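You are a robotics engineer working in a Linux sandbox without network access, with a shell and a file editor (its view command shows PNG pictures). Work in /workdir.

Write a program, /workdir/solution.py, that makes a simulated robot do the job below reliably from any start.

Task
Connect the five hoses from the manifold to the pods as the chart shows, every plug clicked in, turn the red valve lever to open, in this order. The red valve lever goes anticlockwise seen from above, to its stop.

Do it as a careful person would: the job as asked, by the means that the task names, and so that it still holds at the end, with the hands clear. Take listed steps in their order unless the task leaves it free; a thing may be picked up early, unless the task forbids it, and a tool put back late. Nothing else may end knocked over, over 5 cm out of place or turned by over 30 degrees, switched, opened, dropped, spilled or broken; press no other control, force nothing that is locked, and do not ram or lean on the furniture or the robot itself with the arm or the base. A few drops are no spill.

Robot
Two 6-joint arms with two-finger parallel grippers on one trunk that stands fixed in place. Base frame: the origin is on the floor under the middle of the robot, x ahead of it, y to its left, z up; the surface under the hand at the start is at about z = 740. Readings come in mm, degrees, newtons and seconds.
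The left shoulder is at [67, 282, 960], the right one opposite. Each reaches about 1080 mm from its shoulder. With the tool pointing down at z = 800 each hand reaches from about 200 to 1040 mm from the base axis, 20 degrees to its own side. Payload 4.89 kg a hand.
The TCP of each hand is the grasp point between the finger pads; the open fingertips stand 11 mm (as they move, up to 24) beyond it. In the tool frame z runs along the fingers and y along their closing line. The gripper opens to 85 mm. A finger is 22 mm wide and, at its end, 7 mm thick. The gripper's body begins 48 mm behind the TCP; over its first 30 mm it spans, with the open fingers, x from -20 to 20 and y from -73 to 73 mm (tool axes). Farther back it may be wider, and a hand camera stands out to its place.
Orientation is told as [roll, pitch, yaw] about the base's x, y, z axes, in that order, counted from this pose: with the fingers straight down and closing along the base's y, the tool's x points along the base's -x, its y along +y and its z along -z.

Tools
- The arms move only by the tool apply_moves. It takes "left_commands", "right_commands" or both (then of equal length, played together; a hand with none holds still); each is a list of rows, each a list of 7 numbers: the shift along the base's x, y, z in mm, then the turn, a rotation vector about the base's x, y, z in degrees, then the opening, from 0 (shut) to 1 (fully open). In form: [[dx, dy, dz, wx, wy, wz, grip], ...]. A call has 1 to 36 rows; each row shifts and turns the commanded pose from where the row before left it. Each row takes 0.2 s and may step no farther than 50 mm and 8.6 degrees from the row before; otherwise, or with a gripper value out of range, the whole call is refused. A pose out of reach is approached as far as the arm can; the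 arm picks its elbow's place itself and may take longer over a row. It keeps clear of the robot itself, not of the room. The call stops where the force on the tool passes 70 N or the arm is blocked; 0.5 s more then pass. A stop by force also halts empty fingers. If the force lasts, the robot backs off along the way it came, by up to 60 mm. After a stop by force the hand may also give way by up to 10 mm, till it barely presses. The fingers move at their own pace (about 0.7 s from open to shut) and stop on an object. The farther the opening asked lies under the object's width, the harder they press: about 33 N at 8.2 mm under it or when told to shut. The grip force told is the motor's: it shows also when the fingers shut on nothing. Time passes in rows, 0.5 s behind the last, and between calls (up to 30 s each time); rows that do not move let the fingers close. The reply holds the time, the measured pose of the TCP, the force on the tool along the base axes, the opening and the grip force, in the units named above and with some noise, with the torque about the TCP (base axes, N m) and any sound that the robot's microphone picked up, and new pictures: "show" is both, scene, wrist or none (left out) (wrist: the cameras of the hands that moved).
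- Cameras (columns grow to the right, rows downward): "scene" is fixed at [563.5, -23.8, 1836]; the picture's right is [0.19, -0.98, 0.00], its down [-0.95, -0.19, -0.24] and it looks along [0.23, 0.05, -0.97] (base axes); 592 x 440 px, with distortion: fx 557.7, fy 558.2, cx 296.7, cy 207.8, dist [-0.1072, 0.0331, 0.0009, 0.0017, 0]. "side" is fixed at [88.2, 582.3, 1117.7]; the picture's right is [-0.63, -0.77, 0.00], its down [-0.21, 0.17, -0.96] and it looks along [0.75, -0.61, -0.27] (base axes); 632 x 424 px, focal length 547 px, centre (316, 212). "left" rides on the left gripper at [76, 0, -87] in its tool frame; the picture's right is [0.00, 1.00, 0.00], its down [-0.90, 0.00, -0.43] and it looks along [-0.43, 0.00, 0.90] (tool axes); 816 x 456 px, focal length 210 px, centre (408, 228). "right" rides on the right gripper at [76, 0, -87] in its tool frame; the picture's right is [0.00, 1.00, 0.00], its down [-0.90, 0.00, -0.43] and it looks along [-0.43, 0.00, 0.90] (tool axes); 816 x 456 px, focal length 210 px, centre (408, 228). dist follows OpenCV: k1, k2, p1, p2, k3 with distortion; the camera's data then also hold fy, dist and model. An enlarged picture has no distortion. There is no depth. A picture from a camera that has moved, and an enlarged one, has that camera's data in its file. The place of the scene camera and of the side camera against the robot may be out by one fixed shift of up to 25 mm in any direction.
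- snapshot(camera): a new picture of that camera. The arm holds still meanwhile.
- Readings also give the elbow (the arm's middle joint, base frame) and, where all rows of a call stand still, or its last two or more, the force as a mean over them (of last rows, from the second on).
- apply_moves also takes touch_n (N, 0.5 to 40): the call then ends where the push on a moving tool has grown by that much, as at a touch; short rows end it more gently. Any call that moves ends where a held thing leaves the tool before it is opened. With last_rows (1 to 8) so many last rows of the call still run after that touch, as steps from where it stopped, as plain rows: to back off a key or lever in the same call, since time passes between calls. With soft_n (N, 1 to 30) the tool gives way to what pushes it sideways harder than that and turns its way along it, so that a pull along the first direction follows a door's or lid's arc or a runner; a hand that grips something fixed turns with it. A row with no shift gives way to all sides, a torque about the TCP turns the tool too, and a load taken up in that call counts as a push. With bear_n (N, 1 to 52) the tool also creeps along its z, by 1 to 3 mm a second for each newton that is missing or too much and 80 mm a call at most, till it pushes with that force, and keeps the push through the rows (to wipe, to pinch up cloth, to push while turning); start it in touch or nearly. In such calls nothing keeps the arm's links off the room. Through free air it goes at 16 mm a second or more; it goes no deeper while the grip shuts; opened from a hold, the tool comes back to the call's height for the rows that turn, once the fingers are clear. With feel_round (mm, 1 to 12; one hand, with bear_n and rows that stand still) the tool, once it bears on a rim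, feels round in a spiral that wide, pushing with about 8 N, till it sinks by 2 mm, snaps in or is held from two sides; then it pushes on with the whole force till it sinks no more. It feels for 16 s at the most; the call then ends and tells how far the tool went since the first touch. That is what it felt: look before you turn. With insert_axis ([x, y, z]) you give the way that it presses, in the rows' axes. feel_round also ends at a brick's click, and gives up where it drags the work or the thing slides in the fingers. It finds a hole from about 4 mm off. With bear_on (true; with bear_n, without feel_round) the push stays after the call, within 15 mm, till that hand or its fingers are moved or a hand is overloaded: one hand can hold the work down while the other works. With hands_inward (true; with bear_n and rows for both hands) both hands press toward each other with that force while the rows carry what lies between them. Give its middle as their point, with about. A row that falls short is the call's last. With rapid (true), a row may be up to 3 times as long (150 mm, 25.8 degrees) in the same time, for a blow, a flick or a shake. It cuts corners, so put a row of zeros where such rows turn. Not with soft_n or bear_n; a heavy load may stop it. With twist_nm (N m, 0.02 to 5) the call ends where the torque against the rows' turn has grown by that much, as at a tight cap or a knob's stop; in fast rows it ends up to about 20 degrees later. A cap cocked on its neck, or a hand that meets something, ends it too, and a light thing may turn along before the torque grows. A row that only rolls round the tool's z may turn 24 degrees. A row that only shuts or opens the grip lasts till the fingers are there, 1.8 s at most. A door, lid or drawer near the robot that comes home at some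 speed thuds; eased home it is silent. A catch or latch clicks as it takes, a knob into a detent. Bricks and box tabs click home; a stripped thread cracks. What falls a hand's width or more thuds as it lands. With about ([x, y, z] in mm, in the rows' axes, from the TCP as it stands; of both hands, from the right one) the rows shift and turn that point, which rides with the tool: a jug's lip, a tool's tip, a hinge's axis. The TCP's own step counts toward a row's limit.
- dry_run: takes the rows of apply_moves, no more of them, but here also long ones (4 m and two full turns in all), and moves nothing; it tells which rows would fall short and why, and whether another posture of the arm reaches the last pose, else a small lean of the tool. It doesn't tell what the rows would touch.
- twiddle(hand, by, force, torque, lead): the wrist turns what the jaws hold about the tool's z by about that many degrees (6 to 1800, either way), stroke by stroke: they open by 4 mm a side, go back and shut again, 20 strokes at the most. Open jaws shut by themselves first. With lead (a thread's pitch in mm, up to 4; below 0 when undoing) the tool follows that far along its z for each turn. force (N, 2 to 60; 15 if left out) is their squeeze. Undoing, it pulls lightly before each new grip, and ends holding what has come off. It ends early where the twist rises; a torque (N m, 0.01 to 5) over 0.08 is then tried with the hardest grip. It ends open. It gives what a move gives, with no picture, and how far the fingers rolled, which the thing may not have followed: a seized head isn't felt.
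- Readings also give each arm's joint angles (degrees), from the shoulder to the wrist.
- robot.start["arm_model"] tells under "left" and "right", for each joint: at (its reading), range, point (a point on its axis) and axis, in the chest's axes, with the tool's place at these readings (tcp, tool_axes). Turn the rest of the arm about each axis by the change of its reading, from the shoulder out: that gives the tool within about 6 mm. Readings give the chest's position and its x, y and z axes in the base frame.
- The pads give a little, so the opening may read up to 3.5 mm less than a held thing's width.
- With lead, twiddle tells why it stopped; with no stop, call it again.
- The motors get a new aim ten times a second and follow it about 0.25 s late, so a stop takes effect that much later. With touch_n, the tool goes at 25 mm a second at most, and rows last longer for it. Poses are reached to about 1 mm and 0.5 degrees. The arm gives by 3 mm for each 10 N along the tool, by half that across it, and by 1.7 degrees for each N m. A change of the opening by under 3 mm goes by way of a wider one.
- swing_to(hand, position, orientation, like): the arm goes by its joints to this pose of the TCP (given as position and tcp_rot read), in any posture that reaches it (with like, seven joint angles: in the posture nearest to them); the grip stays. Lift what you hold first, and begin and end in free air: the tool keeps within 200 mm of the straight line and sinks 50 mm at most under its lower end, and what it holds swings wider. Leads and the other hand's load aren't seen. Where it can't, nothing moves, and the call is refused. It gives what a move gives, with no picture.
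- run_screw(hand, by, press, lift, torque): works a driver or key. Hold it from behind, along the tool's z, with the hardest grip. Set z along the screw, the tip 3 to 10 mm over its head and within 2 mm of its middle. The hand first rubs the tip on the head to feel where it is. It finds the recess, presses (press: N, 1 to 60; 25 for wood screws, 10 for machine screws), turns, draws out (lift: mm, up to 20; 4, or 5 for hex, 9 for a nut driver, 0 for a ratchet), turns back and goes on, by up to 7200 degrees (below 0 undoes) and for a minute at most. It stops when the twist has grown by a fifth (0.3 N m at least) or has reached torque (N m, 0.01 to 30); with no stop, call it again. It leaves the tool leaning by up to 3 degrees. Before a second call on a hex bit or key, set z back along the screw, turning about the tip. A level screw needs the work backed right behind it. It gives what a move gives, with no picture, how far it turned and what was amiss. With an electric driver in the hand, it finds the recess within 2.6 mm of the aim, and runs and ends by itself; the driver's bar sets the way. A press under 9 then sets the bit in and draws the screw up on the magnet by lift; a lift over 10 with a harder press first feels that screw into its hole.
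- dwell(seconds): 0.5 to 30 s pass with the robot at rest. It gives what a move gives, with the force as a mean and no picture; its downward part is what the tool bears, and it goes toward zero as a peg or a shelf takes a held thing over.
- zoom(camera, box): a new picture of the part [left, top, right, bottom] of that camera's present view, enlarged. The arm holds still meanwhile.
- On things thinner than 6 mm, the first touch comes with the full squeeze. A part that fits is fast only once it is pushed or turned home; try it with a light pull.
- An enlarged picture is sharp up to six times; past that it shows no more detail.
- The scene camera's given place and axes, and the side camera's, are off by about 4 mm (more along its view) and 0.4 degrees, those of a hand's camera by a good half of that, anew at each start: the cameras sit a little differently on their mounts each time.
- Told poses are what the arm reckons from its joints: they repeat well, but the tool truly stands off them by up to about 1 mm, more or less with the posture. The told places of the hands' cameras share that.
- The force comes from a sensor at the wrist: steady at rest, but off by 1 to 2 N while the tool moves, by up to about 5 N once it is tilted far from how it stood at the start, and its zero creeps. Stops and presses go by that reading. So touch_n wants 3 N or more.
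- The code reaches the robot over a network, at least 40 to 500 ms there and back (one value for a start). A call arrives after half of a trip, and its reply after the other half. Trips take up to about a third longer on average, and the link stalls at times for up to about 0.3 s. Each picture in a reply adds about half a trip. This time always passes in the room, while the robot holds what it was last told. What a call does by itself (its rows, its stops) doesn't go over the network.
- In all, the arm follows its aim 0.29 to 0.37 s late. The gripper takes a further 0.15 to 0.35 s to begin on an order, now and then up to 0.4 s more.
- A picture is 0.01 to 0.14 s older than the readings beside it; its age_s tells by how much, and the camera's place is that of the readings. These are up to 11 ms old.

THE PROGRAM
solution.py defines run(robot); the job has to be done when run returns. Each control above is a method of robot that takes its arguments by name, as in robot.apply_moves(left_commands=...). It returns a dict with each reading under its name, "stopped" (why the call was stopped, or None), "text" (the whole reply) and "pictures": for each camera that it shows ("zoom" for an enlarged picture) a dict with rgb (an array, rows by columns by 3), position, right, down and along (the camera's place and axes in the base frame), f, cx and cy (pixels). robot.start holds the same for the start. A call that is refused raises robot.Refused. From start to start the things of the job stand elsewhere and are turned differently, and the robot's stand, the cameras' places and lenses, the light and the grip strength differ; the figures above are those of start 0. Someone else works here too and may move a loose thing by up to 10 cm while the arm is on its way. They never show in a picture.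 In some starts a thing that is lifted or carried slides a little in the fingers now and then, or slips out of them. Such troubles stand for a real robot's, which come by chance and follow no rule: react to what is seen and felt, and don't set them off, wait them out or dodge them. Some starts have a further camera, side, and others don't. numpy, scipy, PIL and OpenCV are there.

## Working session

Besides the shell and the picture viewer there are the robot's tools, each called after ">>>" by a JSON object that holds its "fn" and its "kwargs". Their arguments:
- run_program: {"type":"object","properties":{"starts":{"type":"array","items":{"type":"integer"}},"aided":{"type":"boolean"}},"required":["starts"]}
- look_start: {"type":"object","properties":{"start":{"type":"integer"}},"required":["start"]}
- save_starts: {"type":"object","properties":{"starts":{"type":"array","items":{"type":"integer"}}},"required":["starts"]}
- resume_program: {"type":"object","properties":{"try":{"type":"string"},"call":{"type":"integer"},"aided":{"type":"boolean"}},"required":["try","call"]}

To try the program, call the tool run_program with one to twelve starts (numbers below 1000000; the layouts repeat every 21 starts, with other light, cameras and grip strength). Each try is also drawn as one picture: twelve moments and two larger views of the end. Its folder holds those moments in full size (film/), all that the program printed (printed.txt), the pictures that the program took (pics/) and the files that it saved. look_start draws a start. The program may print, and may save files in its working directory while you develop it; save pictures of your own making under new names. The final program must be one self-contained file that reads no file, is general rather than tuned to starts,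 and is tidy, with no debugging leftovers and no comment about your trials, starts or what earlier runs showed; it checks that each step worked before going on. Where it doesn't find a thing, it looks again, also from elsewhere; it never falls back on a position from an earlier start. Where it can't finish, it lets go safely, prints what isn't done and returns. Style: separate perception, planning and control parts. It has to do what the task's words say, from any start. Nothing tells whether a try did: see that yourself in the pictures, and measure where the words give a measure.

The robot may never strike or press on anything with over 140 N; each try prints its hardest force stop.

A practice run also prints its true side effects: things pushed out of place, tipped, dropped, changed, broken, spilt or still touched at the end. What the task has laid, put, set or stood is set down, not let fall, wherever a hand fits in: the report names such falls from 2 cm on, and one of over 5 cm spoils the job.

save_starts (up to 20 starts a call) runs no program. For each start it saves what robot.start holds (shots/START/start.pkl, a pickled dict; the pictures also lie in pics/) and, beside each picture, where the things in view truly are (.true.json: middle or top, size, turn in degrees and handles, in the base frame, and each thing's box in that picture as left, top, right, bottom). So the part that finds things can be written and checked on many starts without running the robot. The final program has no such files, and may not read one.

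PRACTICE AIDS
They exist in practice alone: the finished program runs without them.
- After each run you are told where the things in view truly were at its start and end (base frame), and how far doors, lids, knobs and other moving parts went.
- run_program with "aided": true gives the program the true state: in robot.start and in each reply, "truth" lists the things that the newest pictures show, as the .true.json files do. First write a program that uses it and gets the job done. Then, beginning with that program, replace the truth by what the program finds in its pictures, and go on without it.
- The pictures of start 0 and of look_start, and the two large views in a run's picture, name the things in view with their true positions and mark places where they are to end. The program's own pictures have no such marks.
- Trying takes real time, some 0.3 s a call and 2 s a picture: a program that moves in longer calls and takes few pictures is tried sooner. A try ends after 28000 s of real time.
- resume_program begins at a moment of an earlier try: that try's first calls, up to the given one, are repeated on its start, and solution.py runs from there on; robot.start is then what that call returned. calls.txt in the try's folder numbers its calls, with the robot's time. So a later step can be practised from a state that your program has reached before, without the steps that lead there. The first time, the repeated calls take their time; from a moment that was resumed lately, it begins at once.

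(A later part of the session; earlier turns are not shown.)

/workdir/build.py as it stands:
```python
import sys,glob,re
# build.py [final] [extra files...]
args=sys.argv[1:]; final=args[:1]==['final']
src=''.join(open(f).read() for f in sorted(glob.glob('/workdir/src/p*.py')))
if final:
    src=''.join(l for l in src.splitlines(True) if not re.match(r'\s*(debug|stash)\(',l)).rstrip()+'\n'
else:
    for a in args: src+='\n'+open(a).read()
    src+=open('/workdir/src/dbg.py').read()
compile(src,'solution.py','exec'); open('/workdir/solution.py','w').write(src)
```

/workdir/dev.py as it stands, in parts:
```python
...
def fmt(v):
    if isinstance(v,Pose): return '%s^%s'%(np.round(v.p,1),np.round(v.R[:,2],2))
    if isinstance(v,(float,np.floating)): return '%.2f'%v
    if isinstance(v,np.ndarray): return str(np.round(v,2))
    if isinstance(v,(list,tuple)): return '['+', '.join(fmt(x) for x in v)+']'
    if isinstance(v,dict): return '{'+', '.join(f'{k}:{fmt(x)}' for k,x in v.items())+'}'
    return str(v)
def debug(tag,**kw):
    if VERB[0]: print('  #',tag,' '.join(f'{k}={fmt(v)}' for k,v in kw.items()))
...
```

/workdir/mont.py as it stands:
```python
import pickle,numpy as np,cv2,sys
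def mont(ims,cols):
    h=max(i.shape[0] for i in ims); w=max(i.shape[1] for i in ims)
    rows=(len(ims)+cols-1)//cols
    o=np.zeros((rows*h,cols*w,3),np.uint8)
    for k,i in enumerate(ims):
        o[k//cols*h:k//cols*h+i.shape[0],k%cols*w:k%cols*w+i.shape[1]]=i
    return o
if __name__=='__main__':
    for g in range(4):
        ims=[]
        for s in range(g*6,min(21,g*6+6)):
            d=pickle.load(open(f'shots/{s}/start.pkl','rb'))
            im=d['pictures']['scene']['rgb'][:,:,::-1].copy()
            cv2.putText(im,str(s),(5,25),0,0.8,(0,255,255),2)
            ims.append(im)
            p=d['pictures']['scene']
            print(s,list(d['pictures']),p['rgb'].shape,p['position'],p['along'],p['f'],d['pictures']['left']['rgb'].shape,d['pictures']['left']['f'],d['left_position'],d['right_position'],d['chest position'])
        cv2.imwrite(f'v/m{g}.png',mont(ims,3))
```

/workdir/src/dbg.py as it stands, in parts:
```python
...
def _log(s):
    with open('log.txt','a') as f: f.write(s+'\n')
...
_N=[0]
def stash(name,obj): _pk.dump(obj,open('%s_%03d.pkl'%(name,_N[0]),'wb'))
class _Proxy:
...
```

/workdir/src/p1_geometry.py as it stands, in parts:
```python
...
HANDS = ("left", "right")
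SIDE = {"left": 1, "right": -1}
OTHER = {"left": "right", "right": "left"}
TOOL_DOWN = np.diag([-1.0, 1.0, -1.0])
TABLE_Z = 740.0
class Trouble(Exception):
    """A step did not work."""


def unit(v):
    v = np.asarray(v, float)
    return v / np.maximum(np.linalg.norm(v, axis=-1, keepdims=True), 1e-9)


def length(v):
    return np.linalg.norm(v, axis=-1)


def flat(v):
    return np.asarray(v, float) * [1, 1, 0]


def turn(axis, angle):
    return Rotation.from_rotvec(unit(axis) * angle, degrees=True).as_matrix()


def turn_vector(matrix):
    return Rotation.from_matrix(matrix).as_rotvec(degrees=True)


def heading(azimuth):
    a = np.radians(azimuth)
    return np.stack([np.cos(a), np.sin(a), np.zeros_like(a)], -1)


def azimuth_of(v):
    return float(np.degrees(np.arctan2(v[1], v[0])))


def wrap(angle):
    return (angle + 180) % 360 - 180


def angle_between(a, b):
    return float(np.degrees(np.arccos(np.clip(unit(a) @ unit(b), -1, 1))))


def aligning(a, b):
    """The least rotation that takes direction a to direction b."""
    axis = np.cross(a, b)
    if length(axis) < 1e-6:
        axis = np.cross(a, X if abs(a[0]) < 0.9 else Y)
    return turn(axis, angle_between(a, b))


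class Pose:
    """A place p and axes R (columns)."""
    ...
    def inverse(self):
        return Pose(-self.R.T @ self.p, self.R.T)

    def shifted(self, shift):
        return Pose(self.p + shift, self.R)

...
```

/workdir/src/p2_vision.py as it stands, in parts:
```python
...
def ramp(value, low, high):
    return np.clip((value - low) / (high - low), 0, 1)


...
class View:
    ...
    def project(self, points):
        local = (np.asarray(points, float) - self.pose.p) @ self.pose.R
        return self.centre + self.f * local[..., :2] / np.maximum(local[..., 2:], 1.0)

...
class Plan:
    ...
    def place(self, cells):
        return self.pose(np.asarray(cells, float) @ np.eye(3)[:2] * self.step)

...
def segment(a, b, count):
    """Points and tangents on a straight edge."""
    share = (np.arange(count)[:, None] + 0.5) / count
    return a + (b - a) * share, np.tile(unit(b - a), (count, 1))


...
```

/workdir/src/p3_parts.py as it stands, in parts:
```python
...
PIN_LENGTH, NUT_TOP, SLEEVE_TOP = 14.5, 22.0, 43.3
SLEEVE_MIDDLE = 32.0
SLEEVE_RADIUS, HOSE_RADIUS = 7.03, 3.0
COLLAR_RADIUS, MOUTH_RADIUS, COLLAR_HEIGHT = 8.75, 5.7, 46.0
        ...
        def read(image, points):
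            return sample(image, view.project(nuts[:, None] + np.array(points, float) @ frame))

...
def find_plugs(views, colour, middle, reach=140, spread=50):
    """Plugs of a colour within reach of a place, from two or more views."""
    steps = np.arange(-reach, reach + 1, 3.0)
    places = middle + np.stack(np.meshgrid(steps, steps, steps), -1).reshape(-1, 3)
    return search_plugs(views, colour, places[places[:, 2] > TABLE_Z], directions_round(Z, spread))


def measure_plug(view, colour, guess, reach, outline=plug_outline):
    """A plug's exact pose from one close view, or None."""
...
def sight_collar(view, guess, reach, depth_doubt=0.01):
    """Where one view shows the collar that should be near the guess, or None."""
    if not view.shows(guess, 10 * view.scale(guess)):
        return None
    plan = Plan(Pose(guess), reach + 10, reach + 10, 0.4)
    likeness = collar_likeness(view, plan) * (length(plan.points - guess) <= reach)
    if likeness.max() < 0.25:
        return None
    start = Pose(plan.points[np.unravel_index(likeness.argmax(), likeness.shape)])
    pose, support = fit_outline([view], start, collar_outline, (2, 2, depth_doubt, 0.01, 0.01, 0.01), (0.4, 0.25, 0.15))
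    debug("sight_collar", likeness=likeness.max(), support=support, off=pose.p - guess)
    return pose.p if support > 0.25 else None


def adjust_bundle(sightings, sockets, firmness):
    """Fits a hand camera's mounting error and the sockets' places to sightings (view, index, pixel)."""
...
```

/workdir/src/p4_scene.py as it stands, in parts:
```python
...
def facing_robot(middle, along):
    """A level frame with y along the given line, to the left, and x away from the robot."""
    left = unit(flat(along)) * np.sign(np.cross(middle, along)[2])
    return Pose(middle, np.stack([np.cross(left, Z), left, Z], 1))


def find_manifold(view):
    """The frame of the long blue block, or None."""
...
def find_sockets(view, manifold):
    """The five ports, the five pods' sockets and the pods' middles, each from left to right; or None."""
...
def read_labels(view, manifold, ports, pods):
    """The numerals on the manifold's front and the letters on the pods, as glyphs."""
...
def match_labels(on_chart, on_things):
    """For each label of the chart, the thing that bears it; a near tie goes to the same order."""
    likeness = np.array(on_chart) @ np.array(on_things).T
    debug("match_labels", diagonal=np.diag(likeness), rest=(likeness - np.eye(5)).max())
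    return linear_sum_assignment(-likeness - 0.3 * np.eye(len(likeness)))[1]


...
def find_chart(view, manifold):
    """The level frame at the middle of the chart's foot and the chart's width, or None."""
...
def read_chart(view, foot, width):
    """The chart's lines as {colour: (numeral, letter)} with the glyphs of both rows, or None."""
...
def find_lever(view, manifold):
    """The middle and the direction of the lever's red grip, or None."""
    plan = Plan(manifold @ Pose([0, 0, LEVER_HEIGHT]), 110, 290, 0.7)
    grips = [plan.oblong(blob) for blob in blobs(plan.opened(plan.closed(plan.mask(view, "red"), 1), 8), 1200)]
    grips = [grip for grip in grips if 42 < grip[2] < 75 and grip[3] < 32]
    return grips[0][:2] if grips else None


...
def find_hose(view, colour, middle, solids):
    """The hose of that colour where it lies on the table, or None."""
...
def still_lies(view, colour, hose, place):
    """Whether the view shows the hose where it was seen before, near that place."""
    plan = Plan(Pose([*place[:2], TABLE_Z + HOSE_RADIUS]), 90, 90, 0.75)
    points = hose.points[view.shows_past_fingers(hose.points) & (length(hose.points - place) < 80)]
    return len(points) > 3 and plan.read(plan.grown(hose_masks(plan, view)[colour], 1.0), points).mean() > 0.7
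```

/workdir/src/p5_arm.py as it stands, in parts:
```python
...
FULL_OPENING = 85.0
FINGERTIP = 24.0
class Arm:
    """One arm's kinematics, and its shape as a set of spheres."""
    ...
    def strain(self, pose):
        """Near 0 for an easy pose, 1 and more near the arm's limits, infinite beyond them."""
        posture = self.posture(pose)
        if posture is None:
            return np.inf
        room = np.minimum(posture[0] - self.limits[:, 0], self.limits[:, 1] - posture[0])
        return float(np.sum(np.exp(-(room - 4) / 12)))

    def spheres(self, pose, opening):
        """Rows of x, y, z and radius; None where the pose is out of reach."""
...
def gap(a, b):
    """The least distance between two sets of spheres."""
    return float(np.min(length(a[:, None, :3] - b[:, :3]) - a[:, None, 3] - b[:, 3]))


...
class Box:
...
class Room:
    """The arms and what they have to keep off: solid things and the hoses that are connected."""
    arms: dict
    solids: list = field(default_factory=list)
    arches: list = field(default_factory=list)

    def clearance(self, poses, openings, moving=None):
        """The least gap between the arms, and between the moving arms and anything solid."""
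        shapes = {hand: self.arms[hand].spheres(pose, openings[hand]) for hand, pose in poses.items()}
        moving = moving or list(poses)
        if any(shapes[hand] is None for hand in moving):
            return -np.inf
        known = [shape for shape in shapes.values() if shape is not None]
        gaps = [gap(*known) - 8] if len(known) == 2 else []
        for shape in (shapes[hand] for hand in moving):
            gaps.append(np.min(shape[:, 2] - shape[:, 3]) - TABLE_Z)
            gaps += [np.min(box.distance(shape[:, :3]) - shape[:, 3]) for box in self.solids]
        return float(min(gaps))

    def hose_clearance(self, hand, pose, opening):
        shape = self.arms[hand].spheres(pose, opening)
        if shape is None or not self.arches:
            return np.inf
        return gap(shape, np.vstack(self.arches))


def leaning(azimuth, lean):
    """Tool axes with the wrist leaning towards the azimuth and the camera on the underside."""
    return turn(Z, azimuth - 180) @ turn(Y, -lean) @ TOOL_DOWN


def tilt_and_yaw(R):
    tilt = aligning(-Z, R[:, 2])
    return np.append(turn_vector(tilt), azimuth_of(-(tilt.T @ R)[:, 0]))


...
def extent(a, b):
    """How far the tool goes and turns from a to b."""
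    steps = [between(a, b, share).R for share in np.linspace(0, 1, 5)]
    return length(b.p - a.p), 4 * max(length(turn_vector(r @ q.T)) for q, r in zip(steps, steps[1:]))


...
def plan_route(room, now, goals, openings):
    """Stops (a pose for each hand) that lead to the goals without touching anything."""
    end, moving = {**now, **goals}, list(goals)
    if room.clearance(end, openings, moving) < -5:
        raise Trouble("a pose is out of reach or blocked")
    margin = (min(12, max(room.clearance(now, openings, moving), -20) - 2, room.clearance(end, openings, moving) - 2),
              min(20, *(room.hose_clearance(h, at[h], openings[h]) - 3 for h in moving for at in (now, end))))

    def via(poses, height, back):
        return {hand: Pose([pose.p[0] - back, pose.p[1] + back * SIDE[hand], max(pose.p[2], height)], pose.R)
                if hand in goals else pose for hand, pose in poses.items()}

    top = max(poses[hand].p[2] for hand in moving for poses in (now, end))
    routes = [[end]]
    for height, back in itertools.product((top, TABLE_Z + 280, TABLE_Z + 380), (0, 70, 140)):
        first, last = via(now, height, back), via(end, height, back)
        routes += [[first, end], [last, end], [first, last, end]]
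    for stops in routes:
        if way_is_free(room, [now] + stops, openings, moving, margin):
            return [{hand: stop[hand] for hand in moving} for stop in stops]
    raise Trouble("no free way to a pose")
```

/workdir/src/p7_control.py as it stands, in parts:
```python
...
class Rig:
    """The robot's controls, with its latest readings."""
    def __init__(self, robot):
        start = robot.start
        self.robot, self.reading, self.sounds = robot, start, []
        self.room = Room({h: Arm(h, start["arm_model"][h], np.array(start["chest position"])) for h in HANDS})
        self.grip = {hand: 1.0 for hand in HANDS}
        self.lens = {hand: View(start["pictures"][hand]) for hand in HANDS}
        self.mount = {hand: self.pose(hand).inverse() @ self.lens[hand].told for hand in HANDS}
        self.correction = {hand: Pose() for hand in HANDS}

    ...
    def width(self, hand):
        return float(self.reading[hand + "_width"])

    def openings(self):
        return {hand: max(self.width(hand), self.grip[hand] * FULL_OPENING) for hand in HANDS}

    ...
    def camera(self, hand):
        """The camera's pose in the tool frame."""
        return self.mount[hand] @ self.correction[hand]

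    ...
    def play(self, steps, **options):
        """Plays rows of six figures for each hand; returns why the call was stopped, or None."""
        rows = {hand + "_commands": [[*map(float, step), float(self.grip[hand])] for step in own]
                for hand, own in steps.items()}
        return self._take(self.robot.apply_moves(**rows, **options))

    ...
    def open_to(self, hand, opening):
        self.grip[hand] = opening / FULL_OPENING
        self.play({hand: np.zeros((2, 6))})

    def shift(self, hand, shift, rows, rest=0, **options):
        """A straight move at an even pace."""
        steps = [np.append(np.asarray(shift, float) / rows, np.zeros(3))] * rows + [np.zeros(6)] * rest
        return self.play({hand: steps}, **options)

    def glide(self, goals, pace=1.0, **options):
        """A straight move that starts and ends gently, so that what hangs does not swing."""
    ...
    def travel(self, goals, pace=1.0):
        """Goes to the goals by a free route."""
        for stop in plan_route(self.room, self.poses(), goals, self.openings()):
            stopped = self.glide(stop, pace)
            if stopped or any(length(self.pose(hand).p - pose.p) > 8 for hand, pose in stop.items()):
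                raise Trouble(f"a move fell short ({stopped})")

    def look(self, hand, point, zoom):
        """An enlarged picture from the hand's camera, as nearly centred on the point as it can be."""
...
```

```bash
cd /workdir && python3 - <<'E'
s=open('src/p1_geometry.py').read()
s=s.replace('''    """A step did not work."""
''','''    """A step did not work."""


class NoWay(Trouble):
    """A pose cannot be reached; nothing has moved."""
''')
open('src/p1_geometry.py','w').write(s)
s=open('src/p5_arm.py').read()
s=s.replace('raise Trouble(','raise NoWay(')
s=s.replace('''    """The arms and what they have to keep off: solid things and the hoses that are connected."""''','''    """The arms and what they have to keep off: solid things, connected hoses and a hanging one."""''')
s=s.replace('''    arches: list = field(default_factory=list)
''','''    arches: list = field(default_factory=list)
    hanging: list = field(default_factory=list)
''')
s=s.replace('''        if shape is None or not self.arches:
            return np.inf
        return gap(shape, np.vstack(self.arches))''','''        if shape is None or not self.arches + self.hanging:
            return np.inf
        return gap(shape, np.vstack(self.arches + self.hanging))''')
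open('src/p5_arm.py','w').write(s)
E
cat > src/p6_plan.py <<'E'

# ======================================================================================
# Planning: viewpoints, grips, hand-overs and the ways to the sockets and round the valve
# ======================================================================================

GRIP_LEAN = 32.0                            # between the fingers and a plug, to let its hose pass
GRIP_POINT = np.array([4.0, 0.0, 18.0])     # the middle of a held sleeve, in the tool frame
PLUG_OPENING, STANDOFF = 36.0, 48.0
HOSE_LENGTH, HOVER = 320.0, 6.0
LEVER_REACH = 60.0


@dataclass
class Link:
    """One line of the chart: a hose and its two sockets."""
    colour: str
    port: int
    inlet: int


@dataclass
class Site:
    """Where the fixed things stand. Each arm has its own reckoning of the sockets (ports first)."""
    manifold: Pose
    sockets: dict
    pods: np.ndarray
    lever: Pose             # on the pivot, with x along the grip as it was found

    def beside(self, hand, x, out, z=TABLE_Z):
        """A place beside the pods, on that hand's side."""
        return np.array([x, self.manifold.p[1] + SIDE[hand] * out, z])

    def nearer_hand(self, place):
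        return "left" if place[1] > self.manifold.p[1] else "right"

    def valve_boxes(self):
        pivot = self.manifold.inverse()(self.lever.p)[1]
        return [Box(self.manifold, (-15, pivot - 66, 0), (15, pivot + 66, LEVER_HEIGHT + 3)),
                Box(self.lever, (0, -10, -8), (76, 10, 2))]

    def boxes(self):
        pods, inlets = (self.manifold.inverse()(places) for places in (self.pods, self.sockets["left"][5:]))
        both = flat(np.vstack([pods, inlets]))
        spans = [(both.min(0) - (45, 45, 0), both.max(0) + (45, 45, 11)),
                 ((-19, -130, 0), (19, 130, COLLAR_HEIGHT)), ((-12, -146, 0), (12, 146, 6))]
        spans += [(flat(pod) - (24, 24, 0), pod + (24, 24, 0)) for pod in pods]
        spans += [(flat(inlet) - (20, 12, 0), inlet + (13, 12, 0)) for inlet in inlets]
        return [Box(self.manifold, *span) for span in spans] + self.valve_boxes()


def lay_out(ports, inlets, pods, grip):
    """The site from the places of the sockets and the pods, and the line of the lever's grip."""
    manifold = facing_robot([*ports.mean(0)[:2], TABLE_Z], ports[0] - ports[-1])
    middle, along = grip
    pivot = middle + along * ((manifold.p - middle) @ manifold.R[:, 0]) / (along @ manifold.R[:, 0])
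    sockets = {hand: np.vstack([ports, inlets]) for hand in HANDS}
    return Site(manifold, sockets, pods, Pose(pivot, turn(Z, azimuth_of(middle - pivot))))


def chart_box(foot, width):
    return Box(foot @ Pose(R=turn(Y, CHART_LEAN)), (-4, -width / 2 - 4, 0), (30, width / 2 + 4, CHART_HEIGHT + 5))


def tube(*points, radius=HOSE_RADIUS):
    """Spheres along straight pieces."""
    line = np.vstack([segment(a, b, int(length(b - a) / 8) + 1)[0] for a, b in zip(points, points[1:])])
    return np.c_[line, np.full(len(line), radius)]


def arch(a, b):
    """Spheres along a hose that is plugged into two sockets."""
    boot = (SLEEVE_TOP + 6 - PIN_LENGTH) * Z
    height = np.sqrt(max(2 * (HOSE_LENGTH / np.pi) ** 2 - length(b - a) ** 2 / 4, 0))
    angles = np.linspace(0, np.pi, 15)[:, None]
    return tube(a, *((a + b) / 2 + boot + (a - b) / 2 * np.cos(angles) + height * Z * np.sin(angles)), b)


def working_order(links):
    """From the middle port outwards, so that a hand at the manifold can always lean to a free side."""
    return sorted(links, key=lambda link: abs(link.port - 2))


def viewpoint(camera, target, azimuth, lean, distance):
    """The tool pose that shows the target clear of the fingers."""
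    R = leaning(azimuth, lean)
    return Pose(target - R @ (camera.p + distance * Z), R)


def parking(hand):
    return Pose([520, SIDE[hand] * 430, TABLE_Z + 360], TOOL_DOWN)


def grasping(plug, azimuth):
    """The tool pose that has the plug's sleeve between its fingertips."""
    R = aligning(Z, plug.R[:, 2]) @ leaning(azimuth, GRIP_LEAN)
    return Pose(plug(SLEEVE_MIDDLE * Z) - R @ GRIP_POINT, R)


def ideal_hold():
    """A well held plug in the tool frame."""
    return grasping(Pose(), 180).inverse()


def holding(hold, tip, azimuth):
    """The tool pose that stands a held plug upright with its tip at that place."""
    R = leaning(azimuth, GRIP_LEAN)
    R = aligning(R @ hold.R[:, 2], Z) @ R
    return Pose(tip - R @ hold.p, R)


def hold_is_sound(hold):
    """Whether a plug sits in the fingers so that it can be pushed home."""
    grip = hold.inverse()(GRIP_POINT)
    return (abs(angle_between(hold.R[:, 2], -Z) - GRIP_LEAN) < 13
            and length(grip[:2]) < 7 and abs(grip[2] - SLEEVE_MIDDLE - 1) < 7)


def backed_off(pose, distance):
    return pose @ Pose([0, 0, -distance])


@dataclass
class End:
    """One hand's share of a link."""
    socket: np.ndarray
    azimuth: float          # where its wrist leans to
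    outward: float          # the azimuth from the other socket to this one

    def approach(self, hold):
        """The tool's stops on the way down to the socket, from over the hoses that are in already."""
        lean = heading(self.azimuth)
        offsets = 190 * Z + 50 * lean - 60 * X, 70 * Z + 35 * lean, HOVER * Z
        return [holding(hold, self.socket + offset, self.azimuth) for offset in offsets]


def share_out(site, room, link):
    """Which hand plugs in which end of a hose, and how it leans to do so."""
    choices = []
    for hand, aside, front in itertools.product(HANDS, (90, 105, 120, 135), (180, 165, 150)):
        other = OTHER[hand]
        port, inlet = site.sockets[hand][link.port], site.sockets[other][link.inlet]
        ends = {hand: End(port, SIDE[hand] * aside, azimuth_of(port - inlet)),
                other: End(inlet, SIDE[other] * front, azimuth_of(inlet - port))}
        cost = (aside - 90) / 60 + (180 - front) / 20
        for stop in zip(*(ends[h].approach(ideal_hold()) for h in HANDS)):
            poses = dict(zip(HANDS, stop))
            cost += sum(room.arms[h].strain(poses[h]) + ramp(room.hose_clearance(h, poses[h], 20), 5, -35) * 4
                        for h in HANDS)
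            cost += 50 * ramp(room.clearance(poses, dict.fromkeys(HANDS, 20)), 10, -5)
        choices.append((cost, ends))
    cost, ends = min(choices, key=lambda choice: choice[0])
    debug("share_out", cost=cost, ends={h: (e.socket, e.azimuth) for h, e in ends.items()})
    if cost > 50:
        raise NoWay("the hands cannot reach both sockets")
    return ends


def standing_up(hand, pick, hose, place):
    """The tool pose at that place from which a hose, picked as given, hangs with its plugs down."""
    legs = unit(hose.ends - hose.bend)
    return Pose(place, turn(Z, SIDE[hand] * 110 - azimuth_of(legs)) @ turn(np.cross(Z, legs), 78) @ pick.R)


def tube_grips(hose, room, hand, station, shunned):
    """Yields ways to pick up a lying hose, those near its bend first: (pose, opening, pose held up)."""
    frames = np.stack([hose.tangents, np.cross(Z, hose.tangents)], 1)

    def least(image, across):
        spots = np.array(list(itertools.product(np.linspace(-11, 11, 7), across)))
        return hose.plan.read(image, hose.points[:, None] + spots @ frames).min(1)

    choices = []
    for opening, toll in ((24, 0), (17, 0.8), (13, 2.5)):
        fingers = np.outer((-1, 1), opening / 2 + np.array([0, 3.5, 7])).ravel()
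        spare = np.minimum(least(hose.free, fingers) + 1, least(hose.free_of_others, np.linspace(*fingers[[2, 5]], 11)))
        cost = length(hose.points - hose.bend) / 20 + toll + 1.5 * ramp(spare, 5, 2) + 8 * ramp(spare, 2, 0.5)
        cost = cost + sum(4 * (length(flat(hose.points - place)) < 15) for place in shunned)
        choices += [(cost[i], i, opening) for i in range(len(cost))]
    arm = room.arms[hand]
    for leeway, (_, i, opening) in itertools.product((5, -20), sorted(choices)):
        ways = []
        for flip in (0, 180):
            pose = Pose([*hose.points[i, :2], TABLE_Z + FINGERTIP], leaning(azimuth_of(hose.tangents[i]) + flip, 0))
            path = [pose.shifted(height * Z) for height in (4, 40, 90)]
            if all(room.clearance({hand: stop}, {hand: opening}) > 2.5
                   and room.hose_clearance(hand, stop, opening) > leeway for stop in path):
                raised = standing_up(hand, pose, hose, station)
                effort = arm.strain(pose) + arm.strain(raised) + extent(pose, raised)[1] / 90
                ways.append((effort + abs(tilt_and_yaw(pose.R)[3]) / 180, flip, pose, raised))
        if ways and min(ways)[0] < np.inf:
            yield min(ways)[2], opening, min(ways)[3]


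def plug_grasps(room, poses, openings, hand, plugs, anchor, end):
    """Ways for a hand to take a hanging plug, those that leave the hose least twisted first.

    Each is (plug, azimuth of the wrist). The anchor is where the other hand holds the hose.
    """
    choices, openings = [], {**openings, hand: PLUG_OPENING}
    for plug, azimuth in itertools.product(plugs, range(-180, 180, 10)):
        rest = [other for other in plugs if other is not plug]
        outward = azimuth_of(plug(SLEEVE_TOP * Z) - (rest[0](SLEEVE_TOP * Z) if rest else anchor))
        twist = abs(wrap(azimuth - outward - end.azimuth + end.outward))
        cost = (twist / 60) ** 2
        for pose in (grasping(plug, azimuth), backed_off(grasping(plug, azimuth), STANDOFF)):
            clearance = room.clearance({**poses, hand: pose}, openings, [hand])
            if clearance < 3:
                break
            shape = room.arms[hand].spheres(pose, PLUG_OPENING)
            hoses = room.arches + [tube(other.p, other(90 * Z), radius=SLEEVE_RADIUS) for other in rest]
            cost += room.arms[hand].strain(pose) + 2 * ramp(clearance, 25, 3)
            cost += sum(6 * ramp(gap(shape, hose), 10, -10) for hose in hoses)
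        else:
            choices.append((cost, plug, azimuth))
    return [choice[1:] for choice in sorted(choices, key=lambda choice: choice[0])]


def dangling(held, end):
    """Where the free plug may be expected when the other is held upright."""
    inward = -heading(end.outward)
    return Pose(held.p + 65 * inward - 90 * Z, aligning(Z, Z + 0.22 * inward))


def presenting(site, room, side, holder, hold, ends):
    """The pose in which a hand holds its plug for the other hand to take the second."""
    taker, choices = OTHER[holder], []
    ahead = 35 * heading(ends[holder].outward)
    for out, x, height in itertools.product((300, 240, 180, 100), (760, 700), (240, 300)):
        pose = holding(hold, site.beside(side, x, out, TABLE_Z + height) + ahead, ends[holder].azimuth)
        poses = {holder: pose, taker: grasping(dangling(pose @ hold, ends[holder]), ends[taker].azimuth)}
        cost = (300 - out) / 100 + (760 - x) / 150 + height / 200
        cost += 10 * ramp(room.clearance(poses, dict.fromkeys(HANDS, PLUG_OPENING)), 25, -20)
        cost += sum(room.arms[h].strain(poses[h].shifted(50 * Z))
                    + 5 * ramp(room.hose_clearance(h, poses[h], PLUG_OPENING), 40, 0) for h in HANDS)
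        choices.append((cost, pose))
    return min(choices, key=lambda choice: choice[0])[1]


def lever_pose(lever, angle, azimuth):
    """The tool pose with the shut fingertips level with the lever's grip, that far round from it."""
    R = leaning(azimuth, 12)
    return Pose(lever(LEVER_REACH * heading(angle) - 13 * Z) - R @ (FINGERTIP * Z), R)

E
python3 - <<'E'
import sys; sys.path.insert(0,'/workdir')
from dev import *
import time
st=pickle.load(open('shots/0/start.pkl','rb'))
arms={h: Arm(h, st["arm_model"][h], np.array(st["chest position"])) for h in HANDS}
a=arms['left']; print(a.base,a.upper,a.fore,a.offset,a.link,a.tool,a.limits)
for y0 in (-100,0,100):
    ports=np.array([[900,y0+104-52*i,786] for i in range(5)],float); inl=np.array([[730,124,786],[791,63,786],[730,0,786],[791,-63,786],[730,-124,786]],float)+y0*Y
    site=lay_out(ports,inl,inl-[41,0,6],(np.array([851,y0-170,788.]),X))
    room=Room(arms,site.boxes()+[chart_box(Pose([945,y0,740]),420)])
    for l in working_order([Link('red',0,6),Link('yellow',1,5),Link('green',2,7),Link('blue',3,9),Link('white',4,8)]):
        t=time.time(); ends=share_out(site,room,l)
        giver='right' if l.colour in('red','green') else 'left'
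        p=presenting(site,room,giver,OTHER[giver],ideal_hold(),ends)
        print(l.colour,fmt(p),[[round(room.hose_clearance(h,q,15)) for q in ends[h].approach(ideal_hold())] for h in HANDS],round(time.time()-t,1))
        room.arches.append(arch(*[e.socket for e in ends.values()]))
E
```

```text
[ 60. 420. 960.] 424.97696544226824 392.0023139971815 134.05419999999998 100.02144999999999 241.98680000000002 [[-170.  170.]
 [ -95.  112.]
 [  12.  164.]
 [ -66.  273.]
 [  10.  170.]
 [-175.  175.]]
  # share_out cost=0.41 ends={right:[[ 900. -100.  786.], -90], left:[[ 730. -100.  786.], 180]}Traceback (most recent call last):
  File "<stdin>", line 15, in <module>
OverflowError: cannot convert float infinity to integer
```

```bash
cd /workdir && ls src && cat > t6.py <<'E'
from dev import *
import time
st=pickle.load(open('shots/0/start.pkl','rb'))
arms={h: Arm(h, st["arm_model"][h], np.array(st["chest position"])) for h in HANDS}
for y0 in (-100,0,100):
    ports=np.array([[900,y0+104-52*i,786] for i in range(5)],float); inl=np.array([[730,124,786],[791,63,786],[730,0,786],[791,-63,786],[730,-124,786]],float)+y0*Y
    site=lay_out(ports,inl,inl-[41,0,6],(np.array([851,y0-170,788.]),X))
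    room=Room(arms,site.boxes()+[chart_box(Pose([945,y0,740]),420)])
    for l in working_order([Link('red',0,6),Link('yellow',1,5),Link('green',2,7),Link('blue',3,9),Link('white',4,8)]):
        t=time.time(); ends=share_out(site,room,l)
        giver='right' if l.colour in('red','green') else 'left'
        p=presenting(site,room,giver,OTHER[giver],ideal_hold(),ends)
        print(l.colour,fmt(p),np.round([[room.hose_clearance(h,q,15) for q in ends[h].approach(ideal_hold())] for h in HANDS]).ravel(),round(time.time()-t,1))
        room.arches.append(arch(*[e.socket for e in ends.values()]))
E
python3 t6.py
```

```text
dbg.py
p1_geometry.py
p2_vision.py
p3_parts.py
p4_scene.py
p5_arm.py
p6_plan.py
p7_control.py
  # share_out cost=0.41 ends={right:[[ 900. -100.  786.], -90], left:[[ 730. -100.  786.], 180]}
green [ 658.9 -280.  1029.4]^[ 0.53  0.   -0.85] [inf inf inf inf inf inf] 0.2
  # share_out cost=0.67 ends={left:[[900. -48. 786.], 105], right:[[730.  24. 786.], -180]}
yellow [ 721.6   93.6 1029.4]^[ 0.53  0.   -0.85] [109.  66.  33. 194. 106.  71.] 0.2
  # share_out cost=0.49 ends={right:[[ 900. -152.  786.], -90], left:[[ 730. -224.  786.], 180]}
blue [ 732.2  207.5 1029.4]^[-0.    0.53 -0.85] [194. 106.  71. 113.  70.  36.] 0.2
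  # share_out cost=2.03 ends={left:[[900.   4. 786.], 105], right:[[791. -37. 786.], -165]}
red [ 731.2 -261.7 1029.4]^[ 0.14 -0.51 -0.85] [ 89.  54.  33. 120.  14.  -2.] 0.2
  # share_out cost=1.88 ends={right:[[ 900. -204.  786.], -90], left:[[ 791. -163.  786.], 165]}
white [ 732.8  181.5 1029.4]^[-0.    0.53 -0.85] [120.  14.  -2.  93.  61.  36.] 0.2
  # share_out cost=0.55 ends={left:[[900.   0. 786.], 105], right:[[730.   0. 786.], -180]}
green [ 733.4 -234.1 1029.4]^[ 0.14 -0.51 -0.85] [inf inf inf inf inf inf] 0.2
  # share_out cost=0.51 ends={left:[[900.  52. 786.], 90], right:[[730. 124. 786.], -180]}
yellow [ 661.6  253.6 1029.4]^[ 0.53  0.   -0.85] [113.  70.  36. 194. 106.  71.] 0.2
  # share_out cost=0.51 ends={right:[[900. -52. 786.], -90], left:[[ 730. -124.  786.], 180]}
blue [ 732.2  187.5 1029.4]^[-0.    0.53 -0.85] [194. 106.  71. 113.  70.  36.] 0.2
  # share_out cost=1.89 ends={left:[[900. 104. 786.], 90], right:[[791.  63. 786.], -165]}
red [ 732.8 -221.5 1029.4]^[ 0.   -0.53 -0.85] [ 93.  61.  36. 120.  14.  -2.] 0.2
  # share_out cost=1.89 ends={right:[[ 900. -104.  786.], -90], left:[[791. -63. 786.], 165]}
white [ 732.8  221.5 1029.4]^[-0.    0.53 -0.85] [120.  14.  -2.  93.  61.  36.] 0.3
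  # share_out cost=0.41 ends={left:[[900. 100. 786.], 90], right:[[730. 100. 786.], -180]}
green [ 735.  -193.9 1029.4]^[ 0.   -0.53 -0.85] [inf inf inf inf inf inf] 0.2
  # share_out cost=0.49 ends={left:[[900. 152. 786.], 90], right:[[730. 224. 786.], -180]}
yellow [ 721.6  213.6 1029.4]^[ 0.53  0.   -0.85] [113.  70.  36. 194. 106.  71.] 0.2
  # share_out cost=0.67 ends={right:[[900.  48. 786.], -105], left:[[730. -24. 786.], 180]}
blue [ 730.6  207.7 1029.4]^[ 0.14  0.51 -0.85] [194. 106.  71. 109.  66.  33.] 0.2
  # share_out cost=1.88 ends={left:[[900. 204. 786.], 90], right:[[791. 163. 786.], -165]}
red [ 732.8 -181.5 1029.4]^[ 0.   -0.53 -0.85] [ 93.  61.  36. 120.  14.  -2.] 0.2
  # share_out cost=2.03 ends={right:[[900.  -4. 786.], -105], left:[[791.  37. 786.], 165]}
white [ 731.2  261.7 1029.4]^[ 0.14  0.51 -0.85] [120.  14.  -2.  89.  54.  33.] 0.3
```

```bash
cd /workdir && python3 - <<'E'
s=open('src/p7_control.py').read()
s=s.replace("self.grip = {hand: 1.0 for hand in HANDS}","self.grip = dict.fromkeys(HANDS, FULL_OPENING)")
s=s.replace("self.grip[hand] * FULL_OPENING)","self.grip[hand])")
s=s.replace("float(self.grip[hand])]","self.grip[hand] / FULL_OPENING]")
s=s.replace("self.grip[hand] = opening / FULL_OPENING","self.grip[hand] = opening")
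open('src/p7_control.py','w').write(s)
s=open('src/dbg.py').read()
s=s.replace("def stash(name,obj): _pk.dump(obj,open('%s_%03d.pkl'%(name,_N[0]),'wb'))",'''def freeze(o):
    if type(o).__name__ in ('Pose','Box','Room','Arm','Site','Link','End','Rig','Job','View','HoseJob'): return ('@',type(o).__name__,{k:freeze(v) for k,v in vars(o).items() if k not in ('robot','rgb','smooth','_maps','reading')})
    if isinstance(o,dict): return {k:freeze(v) for k,v in o.items()}
    if isinstance(o,(list,tuple)): return [freeze(v) for v in o]
    return o
def thaw(o):
    if isinstance(o,tuple):
        x=object.__new__(globals()[o[1]]); vars(x).update(thaw(o[2])); return x
    if isinstance(o,dict): return {k:thaw(v) for k,v in o.items()}
    if isinstance(o,list): return [thaw(v) for v in o]
    return o
def stash(name,*obj): _pk.dump(freeze(obj),open('s%03d_%s.pkl'%(_N[0],name),'wb')); _log('  == '+name)''')
open('src/dbg.py','w').write(s)
E
cat > src/p8_job.py <<'E'

# ======================================================================================
# Control: looking round
# ======================================================================================


def tour(rig, hand, target, ways, zoom):
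    """Yields a picture of the target from each viewpoint (azimuth, lean, distance) that can be reached."""
    for way in ways:
        try:
            rig.travel({hand: viewpoint(rig.camera(hand), target, *way)})
        except NoWay:
            continue
        yield rig.look(hand, target, zoom)


def park(rig, *hands):
    goals = {hand: parking(hand) for hand in hands if length(rig.pose(hand).p - parking(hand).p) > 20}
    if goals:
        rig.travel(goals)


def survey(rig):
    """Finds the manifold, the pods and the lever."""
    for hand, x, y in (("left", 770, 0), ("right", 770, -130), ("left", 770, 130), ("right", 840, 0)):
        park(rig, OTHER[hand])
        for view in tour(rig, hand, np.array([x, y, TABLE_Z]), [(180, 20, 436)], 1.8):
            manifold = find_manifold(view)
            sockets = manifold and find_sockets(view, manifold)
            grip = manifold and find_lever(view, manifold)
            if sockets and grip:
                return lay_out(*sockets, grip)
    raise Trouble("the manifold, the pods or the lever cannot be found")


def study_chart(rig, site):
    """Finds and reads the chart; returns its box, its lines and its labels."""
    for hand, y, lean, distance in (("left", 0, 48, 380), ("left", 120, 52, 460), ("right", -120, 52, 460),
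                                    ("right", 0, 60, 420)):
        park(rig, OTHER[hand])
        for view in tour(rig, hand, site.manifold([80, y, 90]), [(180, lean, distance)], 1.7):
            sheet = find_chart(view, site.manifold)
            content = sheet and read_chart(view, *sheet)
            if content:
                return chart_box(*sheet), *content
    raise Trouble("the chart cannot be read")


def calibrate(rig, site, hand):
    """Measures the sockets, and how the hand's camera sits on its mount, from several sides.

    Returns the pictures, the one from the front first.
    """
    side, views = SIDE[hand], []
    ways = [(180, 42, 250), (180, 3, 240), (side * 85, 38, 240), (-side * 125, 32, 240),
            (side * 135, 35, 240), (side * 110, 10, 240), (180, 25, 200)]
    park(rig, OTHER[hand])
    for view in tour(rig, hand, site.sockets[hand].mean(0) - 12 * X, ways, 1.9):
        views.append(view)
        if len(views) < 4:
            continue
        for reach in (9, 3):
            sighted = [(v, i, sight_collar(v, place, reach)) for v in views for i, place in enumerate(site.sockets[hand])]
            sighted = [(v, i, v.project(place)) for v, i, place in sighted if place is not None]
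            rig.correction[hand], site.sockets[hand], spread = adjust_bundle(sighted, site.sockets[hand], 0.05)
            for v in views:
                v.pose = v.told @ rig.correction[hand]
        counts = np.bincount([i for _, i, _ in sighted], minlength=len(site.sockets[hand]))
        debug("calibrate", counts=counts, spread=spread, fix=rig.correction[hand], turn=turn_vector(rig.correction[hand].R), sockets=site.sockets[hand].T)
        if counts.min() >= 2 and spread < 0.3:
            return views
    raise Trouble(f"the {hand} hand cannot make out all the sockets")


def get_to_know(rig):
    """Returns the site and the links that the chart asks for."""
    site = survey(rig)
    rig.room.solids = site.boxes()
    chart, lines, numerals, letters = study_chart(rig, site)
    rig.room.solids.append(chart)
    rough = site.sockets["left"]
    front, *_ = calibrate(rig, site, "left")
    site.sockets["right"] = site.sockets["left"]
    calibrate(rig, site, "right")
    site.shift(flat(np.mean(site.sockets["left"] - rough, 0)))
    rig.room.solids = site.boxes() + [chart]
    on_ports, on_pods = read_labels(front, site.manifold, site.sockets["left"][:5], site.pods)
    ports, pods = match_labels(numerals, on_ports), match_labels(letters, on_pods)
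    return site, [Link(colour, int(ports[i]), 5 + int(pods[j])) for colour, (i, j) in lines.items()]


# ======================================================================================
# Control: connecting a hose
# ======================================================================================


class HoseJob:
    """One hand picks the hose up, each takes a plug as it hangs, and both plug in together."""

    def __init__(self, rig, site, link):
        self.rig, self.site, self.colour = rig, site, link.colour
        self.ends = share_out(site, rig.room, link)
        self.holds = {}     # for each hand that holds a plug, its pose in the tool frame

    def locate(self):
        """Finds the hose where it lies."""
        rig, site = self.rig, self.site
        for x, out in ((760, 340), (900, 380), (660, 300)):
            places = {hand: site.beside(hand, x, out) for hand in HANDS}
            lean = max(0, x - 780) / 6
            rig.travel({hand: viewpoint(rig.camera(hand), places[hand], 180, lean, 410) for hand in HANDS})
            for hand, place in places.items():
                hose = find_hose(rig.look(hand, place, 1.8), self.colour, place, rig.room.solids)
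                if hose is not None:
                    return hose
        raise Trouble("the hose cannot be found")

    def pick_up(self):
        """Lifts the hose by its bend. Returns the hand, and about where the plugs hang."""
        rig, site, shunned = self.rig, self.site, []
        for _ in range(5):
            hose = self.locate()
            hand = site.nearer_hand(hose.bend)
            station = site.beside(hand, 760, 300, TABLE_Z + 350)
            grip = next(tube_grips(hose, rig.room, hand, station, shunned), None)
            if grip is None:
                raise Trouble("no hand fits in where the hose lies")
            pose, rig.grip[hand], raised = grip
            debug("pick", pose=pose, bend=hose.bend, ends=hose.ends, opening=rig.grip[hand])
            place = pose(FINGERTIP * Z)
            rig.travel({hand: pose.shifted(45 * Z)})
            if not still_lies(rig.look(hand, place, 2), self.colour, hose, place):
                continue
            shunned.append(place)
            if self.pinch_tube(hand, pose):
                legs = unit(hose.ends - hose.bend)
                if min(box.distance(hose.points + 40 * Z).min() for box in site.valve_boxes()) < 25:
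                    rig.glide({hand: pose.shifted(70 * legs + 10 * Z)})
                rig.glide({hand: rig.pose(hand).shifted(230 * Z + 40 * legs)}, pace=0.7)
                rig.travel({hand: raised}, pace=0.8)
                return hand, station - Z * ((hose.ends - place) @ legs + 15)
        raise Trouble("the hose cannot be picked up")

    def pinch_tube(self, hand, pose):
        """Feels for the table and shuts the fingers on the tube; tells whether they have it."""
        rig, opening = self.rig, self.rig.grip[hand]
        rig.glide({hand: pose.shifted(18 * Z)})
        rig.shift(hand, -22 * Z, 7, touch_n=4)
        if rig.pose(hand).p[2] < pose.p[2] + 3:
            rig.shift(hand, 1.5 * Z, 1)
            rig.open_to(hand, 0)
            if 4 < rig.width(hand) < 8:
                return True
            rig.open_to(hand, opening)
        rig.glide({hand: pose.shifted(60 * Z)})
        return False

    def spot_plugs(self, hand, near, facing):
        """Finds the free plugs of the hose that the other hand holds."""
        rig, views = self.rig, []
        side = SIDE[hand]
        ways = [(facing + side * a, lean, 250) for a, lean in
                ((25, 45), (-25, 62), (0, 28), (50, 62), (-50, 42), (0, 72), (75, 45))]
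        for view in tour(rig, hand, near, ways, 2):
            apart = [angle_between(view.pose.p - near, other.pose.p - near) for other in views]
            views.append(view)
            if max(apart, default=0) > 30:
                plugs = find_plugs([view, views[int(np.argmax(apart))]], self.colour, near)
                debug("spot_plugs", near=near, plugs=plugs)
                held = rig.pose(OTHER[hand])(GRIP_POINT)
                plugs = [plug for plug, _ in plugs if length(plug(SLEEVE_MIDDLE * Z) - held) > 30]
                if plugs:
                    return plugs
        raise Trouble("no hanging plug can be seen")

    def measure_hold(self, hand, guess):
        """How a plug sits in the fingers; None if it does not sit well."""
        rig = self.rig
        if not 11 < rig.width(hand) < 17.5:
            return None
        tool = rig.pose(hand)
        plug = measure_plug(rig.look(hand, (tool @ guess)(22 * Z), 6), self.colour, tool @ guess, 9, held_plug_outline)
        hold = plug and tool.inverse() @ plug
        debug("hold", hold=hold, grip=hold and hold.inverse()(GRIP_POINT), lean=hold and angle_between(hold.R[:, 2], -Z))
        return hold if hold and hold_is_sound(hold) else None

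    def close_in(self, hand, plugs):
        """Brings the open fingers up to one of the plugs. Returns the pose that grasps it, or None."""
        rig = self.rig
        anchor = rig.pose(OTHER[hand])(GRIP_POINT)
        for plug, azimuth in plug_grasps(rig.room, rig.poses(), rig.openings(), hand, plugs, anchor, self.ends[hand])[:8]:
            try:
                rig.travel({hand: backed_off(grasping(plug, azimuth), STANDOFF)})
            except NoWay:
                continue
            for _ in range(3):
                seen = measure_plug(rig.look(hand, plug(25 * Z), 5), self.colour, plug, 18)
                if seen is None:
                    return None
                moved, plug = length(seen(SLEEVE_MIDDLE * Z) - plug(SLEEVE_MIDDLE * Z)), seen
                if moved < 5:
                    break
                rig.glide({hand: backed_off(grasping(plug, azimuth), STANDOFF)})
            return grasping(plug, azimuth)
        return None

    def take_plug(self, hand, near, facing):
        """Takes a plug that hangs near a place from the other hand."""
        rig, other = self.rig, OTHER[hand]
        rig.grip[hand] = PLUG_OPENING
        rig.room.hanging = [tube(near - 20 * Z, near + 150 * Z, radius=45)]
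        for _ in range(4):
            if rig.width(other) < 3:
                raise Trouble("the hose slipped out of the fingers")
            plugs = self.spot_plugs(hand, near, facing)
            rig.room.hanging = [tube(plug.p, plug(130 * Z)) for plug in plugs]
            goal = self.close_in(hand, plugs)
            if goal is None:
                continue
            rig.glide({hand: goal})
            rig.open_to(hand, 0)
            hold = self.measure_hold(hand, ideal_hold())
            if hold:
                self.holds[hand], rig.room.hanging = hold, []
                return
            self.let_go(hand, PLUG_OPENING)
        raise Trouble("a plug cannot be taken")

    def let_go(self, hand, opening, distance=70):
        self.holds.pop(hand, None)
        self.rig.open_to(hand, opening)
        self.rig.glide({hand: backed_off(self.rig.pose(hand), distance)})

    def take_both_plugs(self):
        rig = self.rig
        giver, near = self.pick_up()
        taker = OTHER[giver]
        stash("picked", self, giver, near)
        self.take_plug(taker, near, SIDE[taker] * 105)
        self.let_go(giver, 30)
        pose = presenting(self.site, rig.room, giver, taker, self.holds[taker], self.ends)
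        near = dangling(pose @ self.holds[taker], self.ends[taker])(18 * Z)
        facing = self.ends[giver].azimuth
        rig.travel({taker: pose, giver: viewpoint(rig.camera(giver), near, facing + SIDE[giver] * 25, 45, 250)})
        stash("first", self, giver, near)
        self.take_plug(giver, near, facing)

    def carry(self):
        """Brings both plugs over their sockets."""
        rig = self.rig
        stops = [dict(zip(HANDS, stop)) for stop in zip(*(self.ends[h].approach(self.holds[h]) for h in HANDS))]
        away = flat(np.mean([rig.pose(hand).p - stops[0][hand].p for hand in HANDS], 0))
        for stop in [{hand: pose.shifted(away) for hand, pose in stops[0].items()}] + stops:
            if rig.glide(stop):
                raise Trouble("a hand met something on the way to the sockets")

E
cat > x2.py <<'E'
def run(robot):
    rig=Rig(robot)
    site,links=get_to_know(rig)
    debug('links',links=[vars(l) for l in links],lever=site.lever.p)
    stash('known',rig,site,links)
    job=HoseJob(rig,site,working_order(links)[0])
    job.take_both_plugs()
    stash('both',job)
    job.carry()
    stash('hover',job)
    for h in HANDS: rig.look(h,job.ends[h].socket+15*Z,4)
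E
python3 - <<'E'
s=open('/workdir/src/p6_plan.py').read()
s=s.replace('''    def beside(self, hand''','''    def shift(self, by):
        self.manifold, self.lever, self.pods = self.manifold.shifted(by), self.lever.shifted(by), self.pods + by

    def beside(self, hand''')
open('/workdir/src/p6_plan.py','w').write(s)
s=open('/workdir/src/p3_parts.py').read()
s=''.join(l for l in s.splitlines(True) if 'debug("sight_collar"' not in l)
open('/workdir/src/p3_parts.py','w').write(s)
E
python3 build.py x2.py
```

```text
(no output)
```

>>> {"fn": "run_program", "kwargs": {"starts": [7], "aided": true}}

```text
start 7: the program crashed; ended at 72 s after 26 calls; force stops 0; side effects: none; picture: runs/009_start7/film.png
truly, at the start (base frame, mm): red hose middle [782.0, -290.0, 744.0]; red hose plug middle [684.0, -249.0, 747.0], turned -100.0 degrees; red hose plug middle [675.0, -292.0, 747.0], turned -101.0 degrees; yellow hose middle [776.0, 317.0, 744.0]; yellow hose plug middle [671.0, 339.0, 747.0], turned -90.0 degrees; yellow hose plug middle [671.0, 295.0, 747.0], turned -90.0 degrees; green hose middle [797.0, -365.0, 744.0]; green hose plug middle [691.0, -345.0, 747.0], turned -88.0 degrees; green hose plug middle [694.0, -389.0, 747.0], turned -89.0 degrees; blue hose middle [856.0, 257.0, 744.0]; blue hose plug middle [749.0, 256.0, 747.0], turned -78.0 degrees; blue hose plug middle [759.0, 213.0, 747.0], turned -78.0 degrees; white hose middle [863.0, 422.0, 744.0]; white hose plug middle [776.0, 483.0, 747.0], turned -113.0 degrees; white hose plug middle [759.0, 443.0, 747.0], turned -113.0 degrees; red valve lever middle [856.0, -170.0, 785.0], turned to 0.0 degrees (shut 0.0, open 90.0)
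truly, at the end (base frame, mm): red hose middle [782.0, -290.0, 744.0]; red hose plug middle [684.0, -249.0, 747.0], turned -100.0 degrees; red hose plug middle [675.0, -292.0, 747.0], turned -101.0 degrees; yellow hose middle [776.0, 317.0, 744.0]; yellow hose plug middle [671.0, 339.0, 747.0], turned -90.0 degrees; yellow hose plug middle [671.0, 295.0, 747.0], turned -90.0 degrees; green hose middle [797.0, -365.0, 744.0]; green hose plug middle [691.0, -345.0, 747.0], turned -88.0 degrees; green hose plug middle [694.0, -389.0, 747.0], turned -89.0 degrees; blue hose middle [856.0, 257.0, 744.0]; blue hose plug middle [749.0, 256.0, 747.0], turned -78.0 degrees; blue hose plug middle [759.0, 213.0, 747.0], turned -78.0 degrees; white hose middle [863.0, 422.0, 744.0]; white hose plug middle [776.0, 483.0, 747.0], turned -113.0 degrees; white hose plug middle [759.0, 443.0, 747.0], turned -113.0 degrees; red valve lever middle [856.0, -170.0, 785.0], turned to 0.0 degrees (shut 0.0, open 90.0)
truly, parts that move: red valve lever turns from 0 (shut) to 90 (open) degrees: 0 at the start, 0 to 0 on the way, 0 at the end
real 54 s cpu 12 s
Traceback (most recent call last):
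  File "solution.py", line 1549, in run
    try: _run(_Proxy(robot))
         ~~~~^^^^^^^^^^^^^^^
  File "solution.py", line 1495, in run
    site,links=get_to_know(rig)
               ~~~~~~~~~~~^^^^^
  File "solution.py", line 1319, in get_to_know
    calibrate(rig, site, "right")
    ~~~~~~~~~^^^^^^^^^^^^^^^^^^^^
  File "solution.py", line 1307, in calibrate
    raise Trouble(f"the {hand} hand cannot make out all the sockets")
<run_path>.Trouble: the right hand cannot make out all the sockets
```

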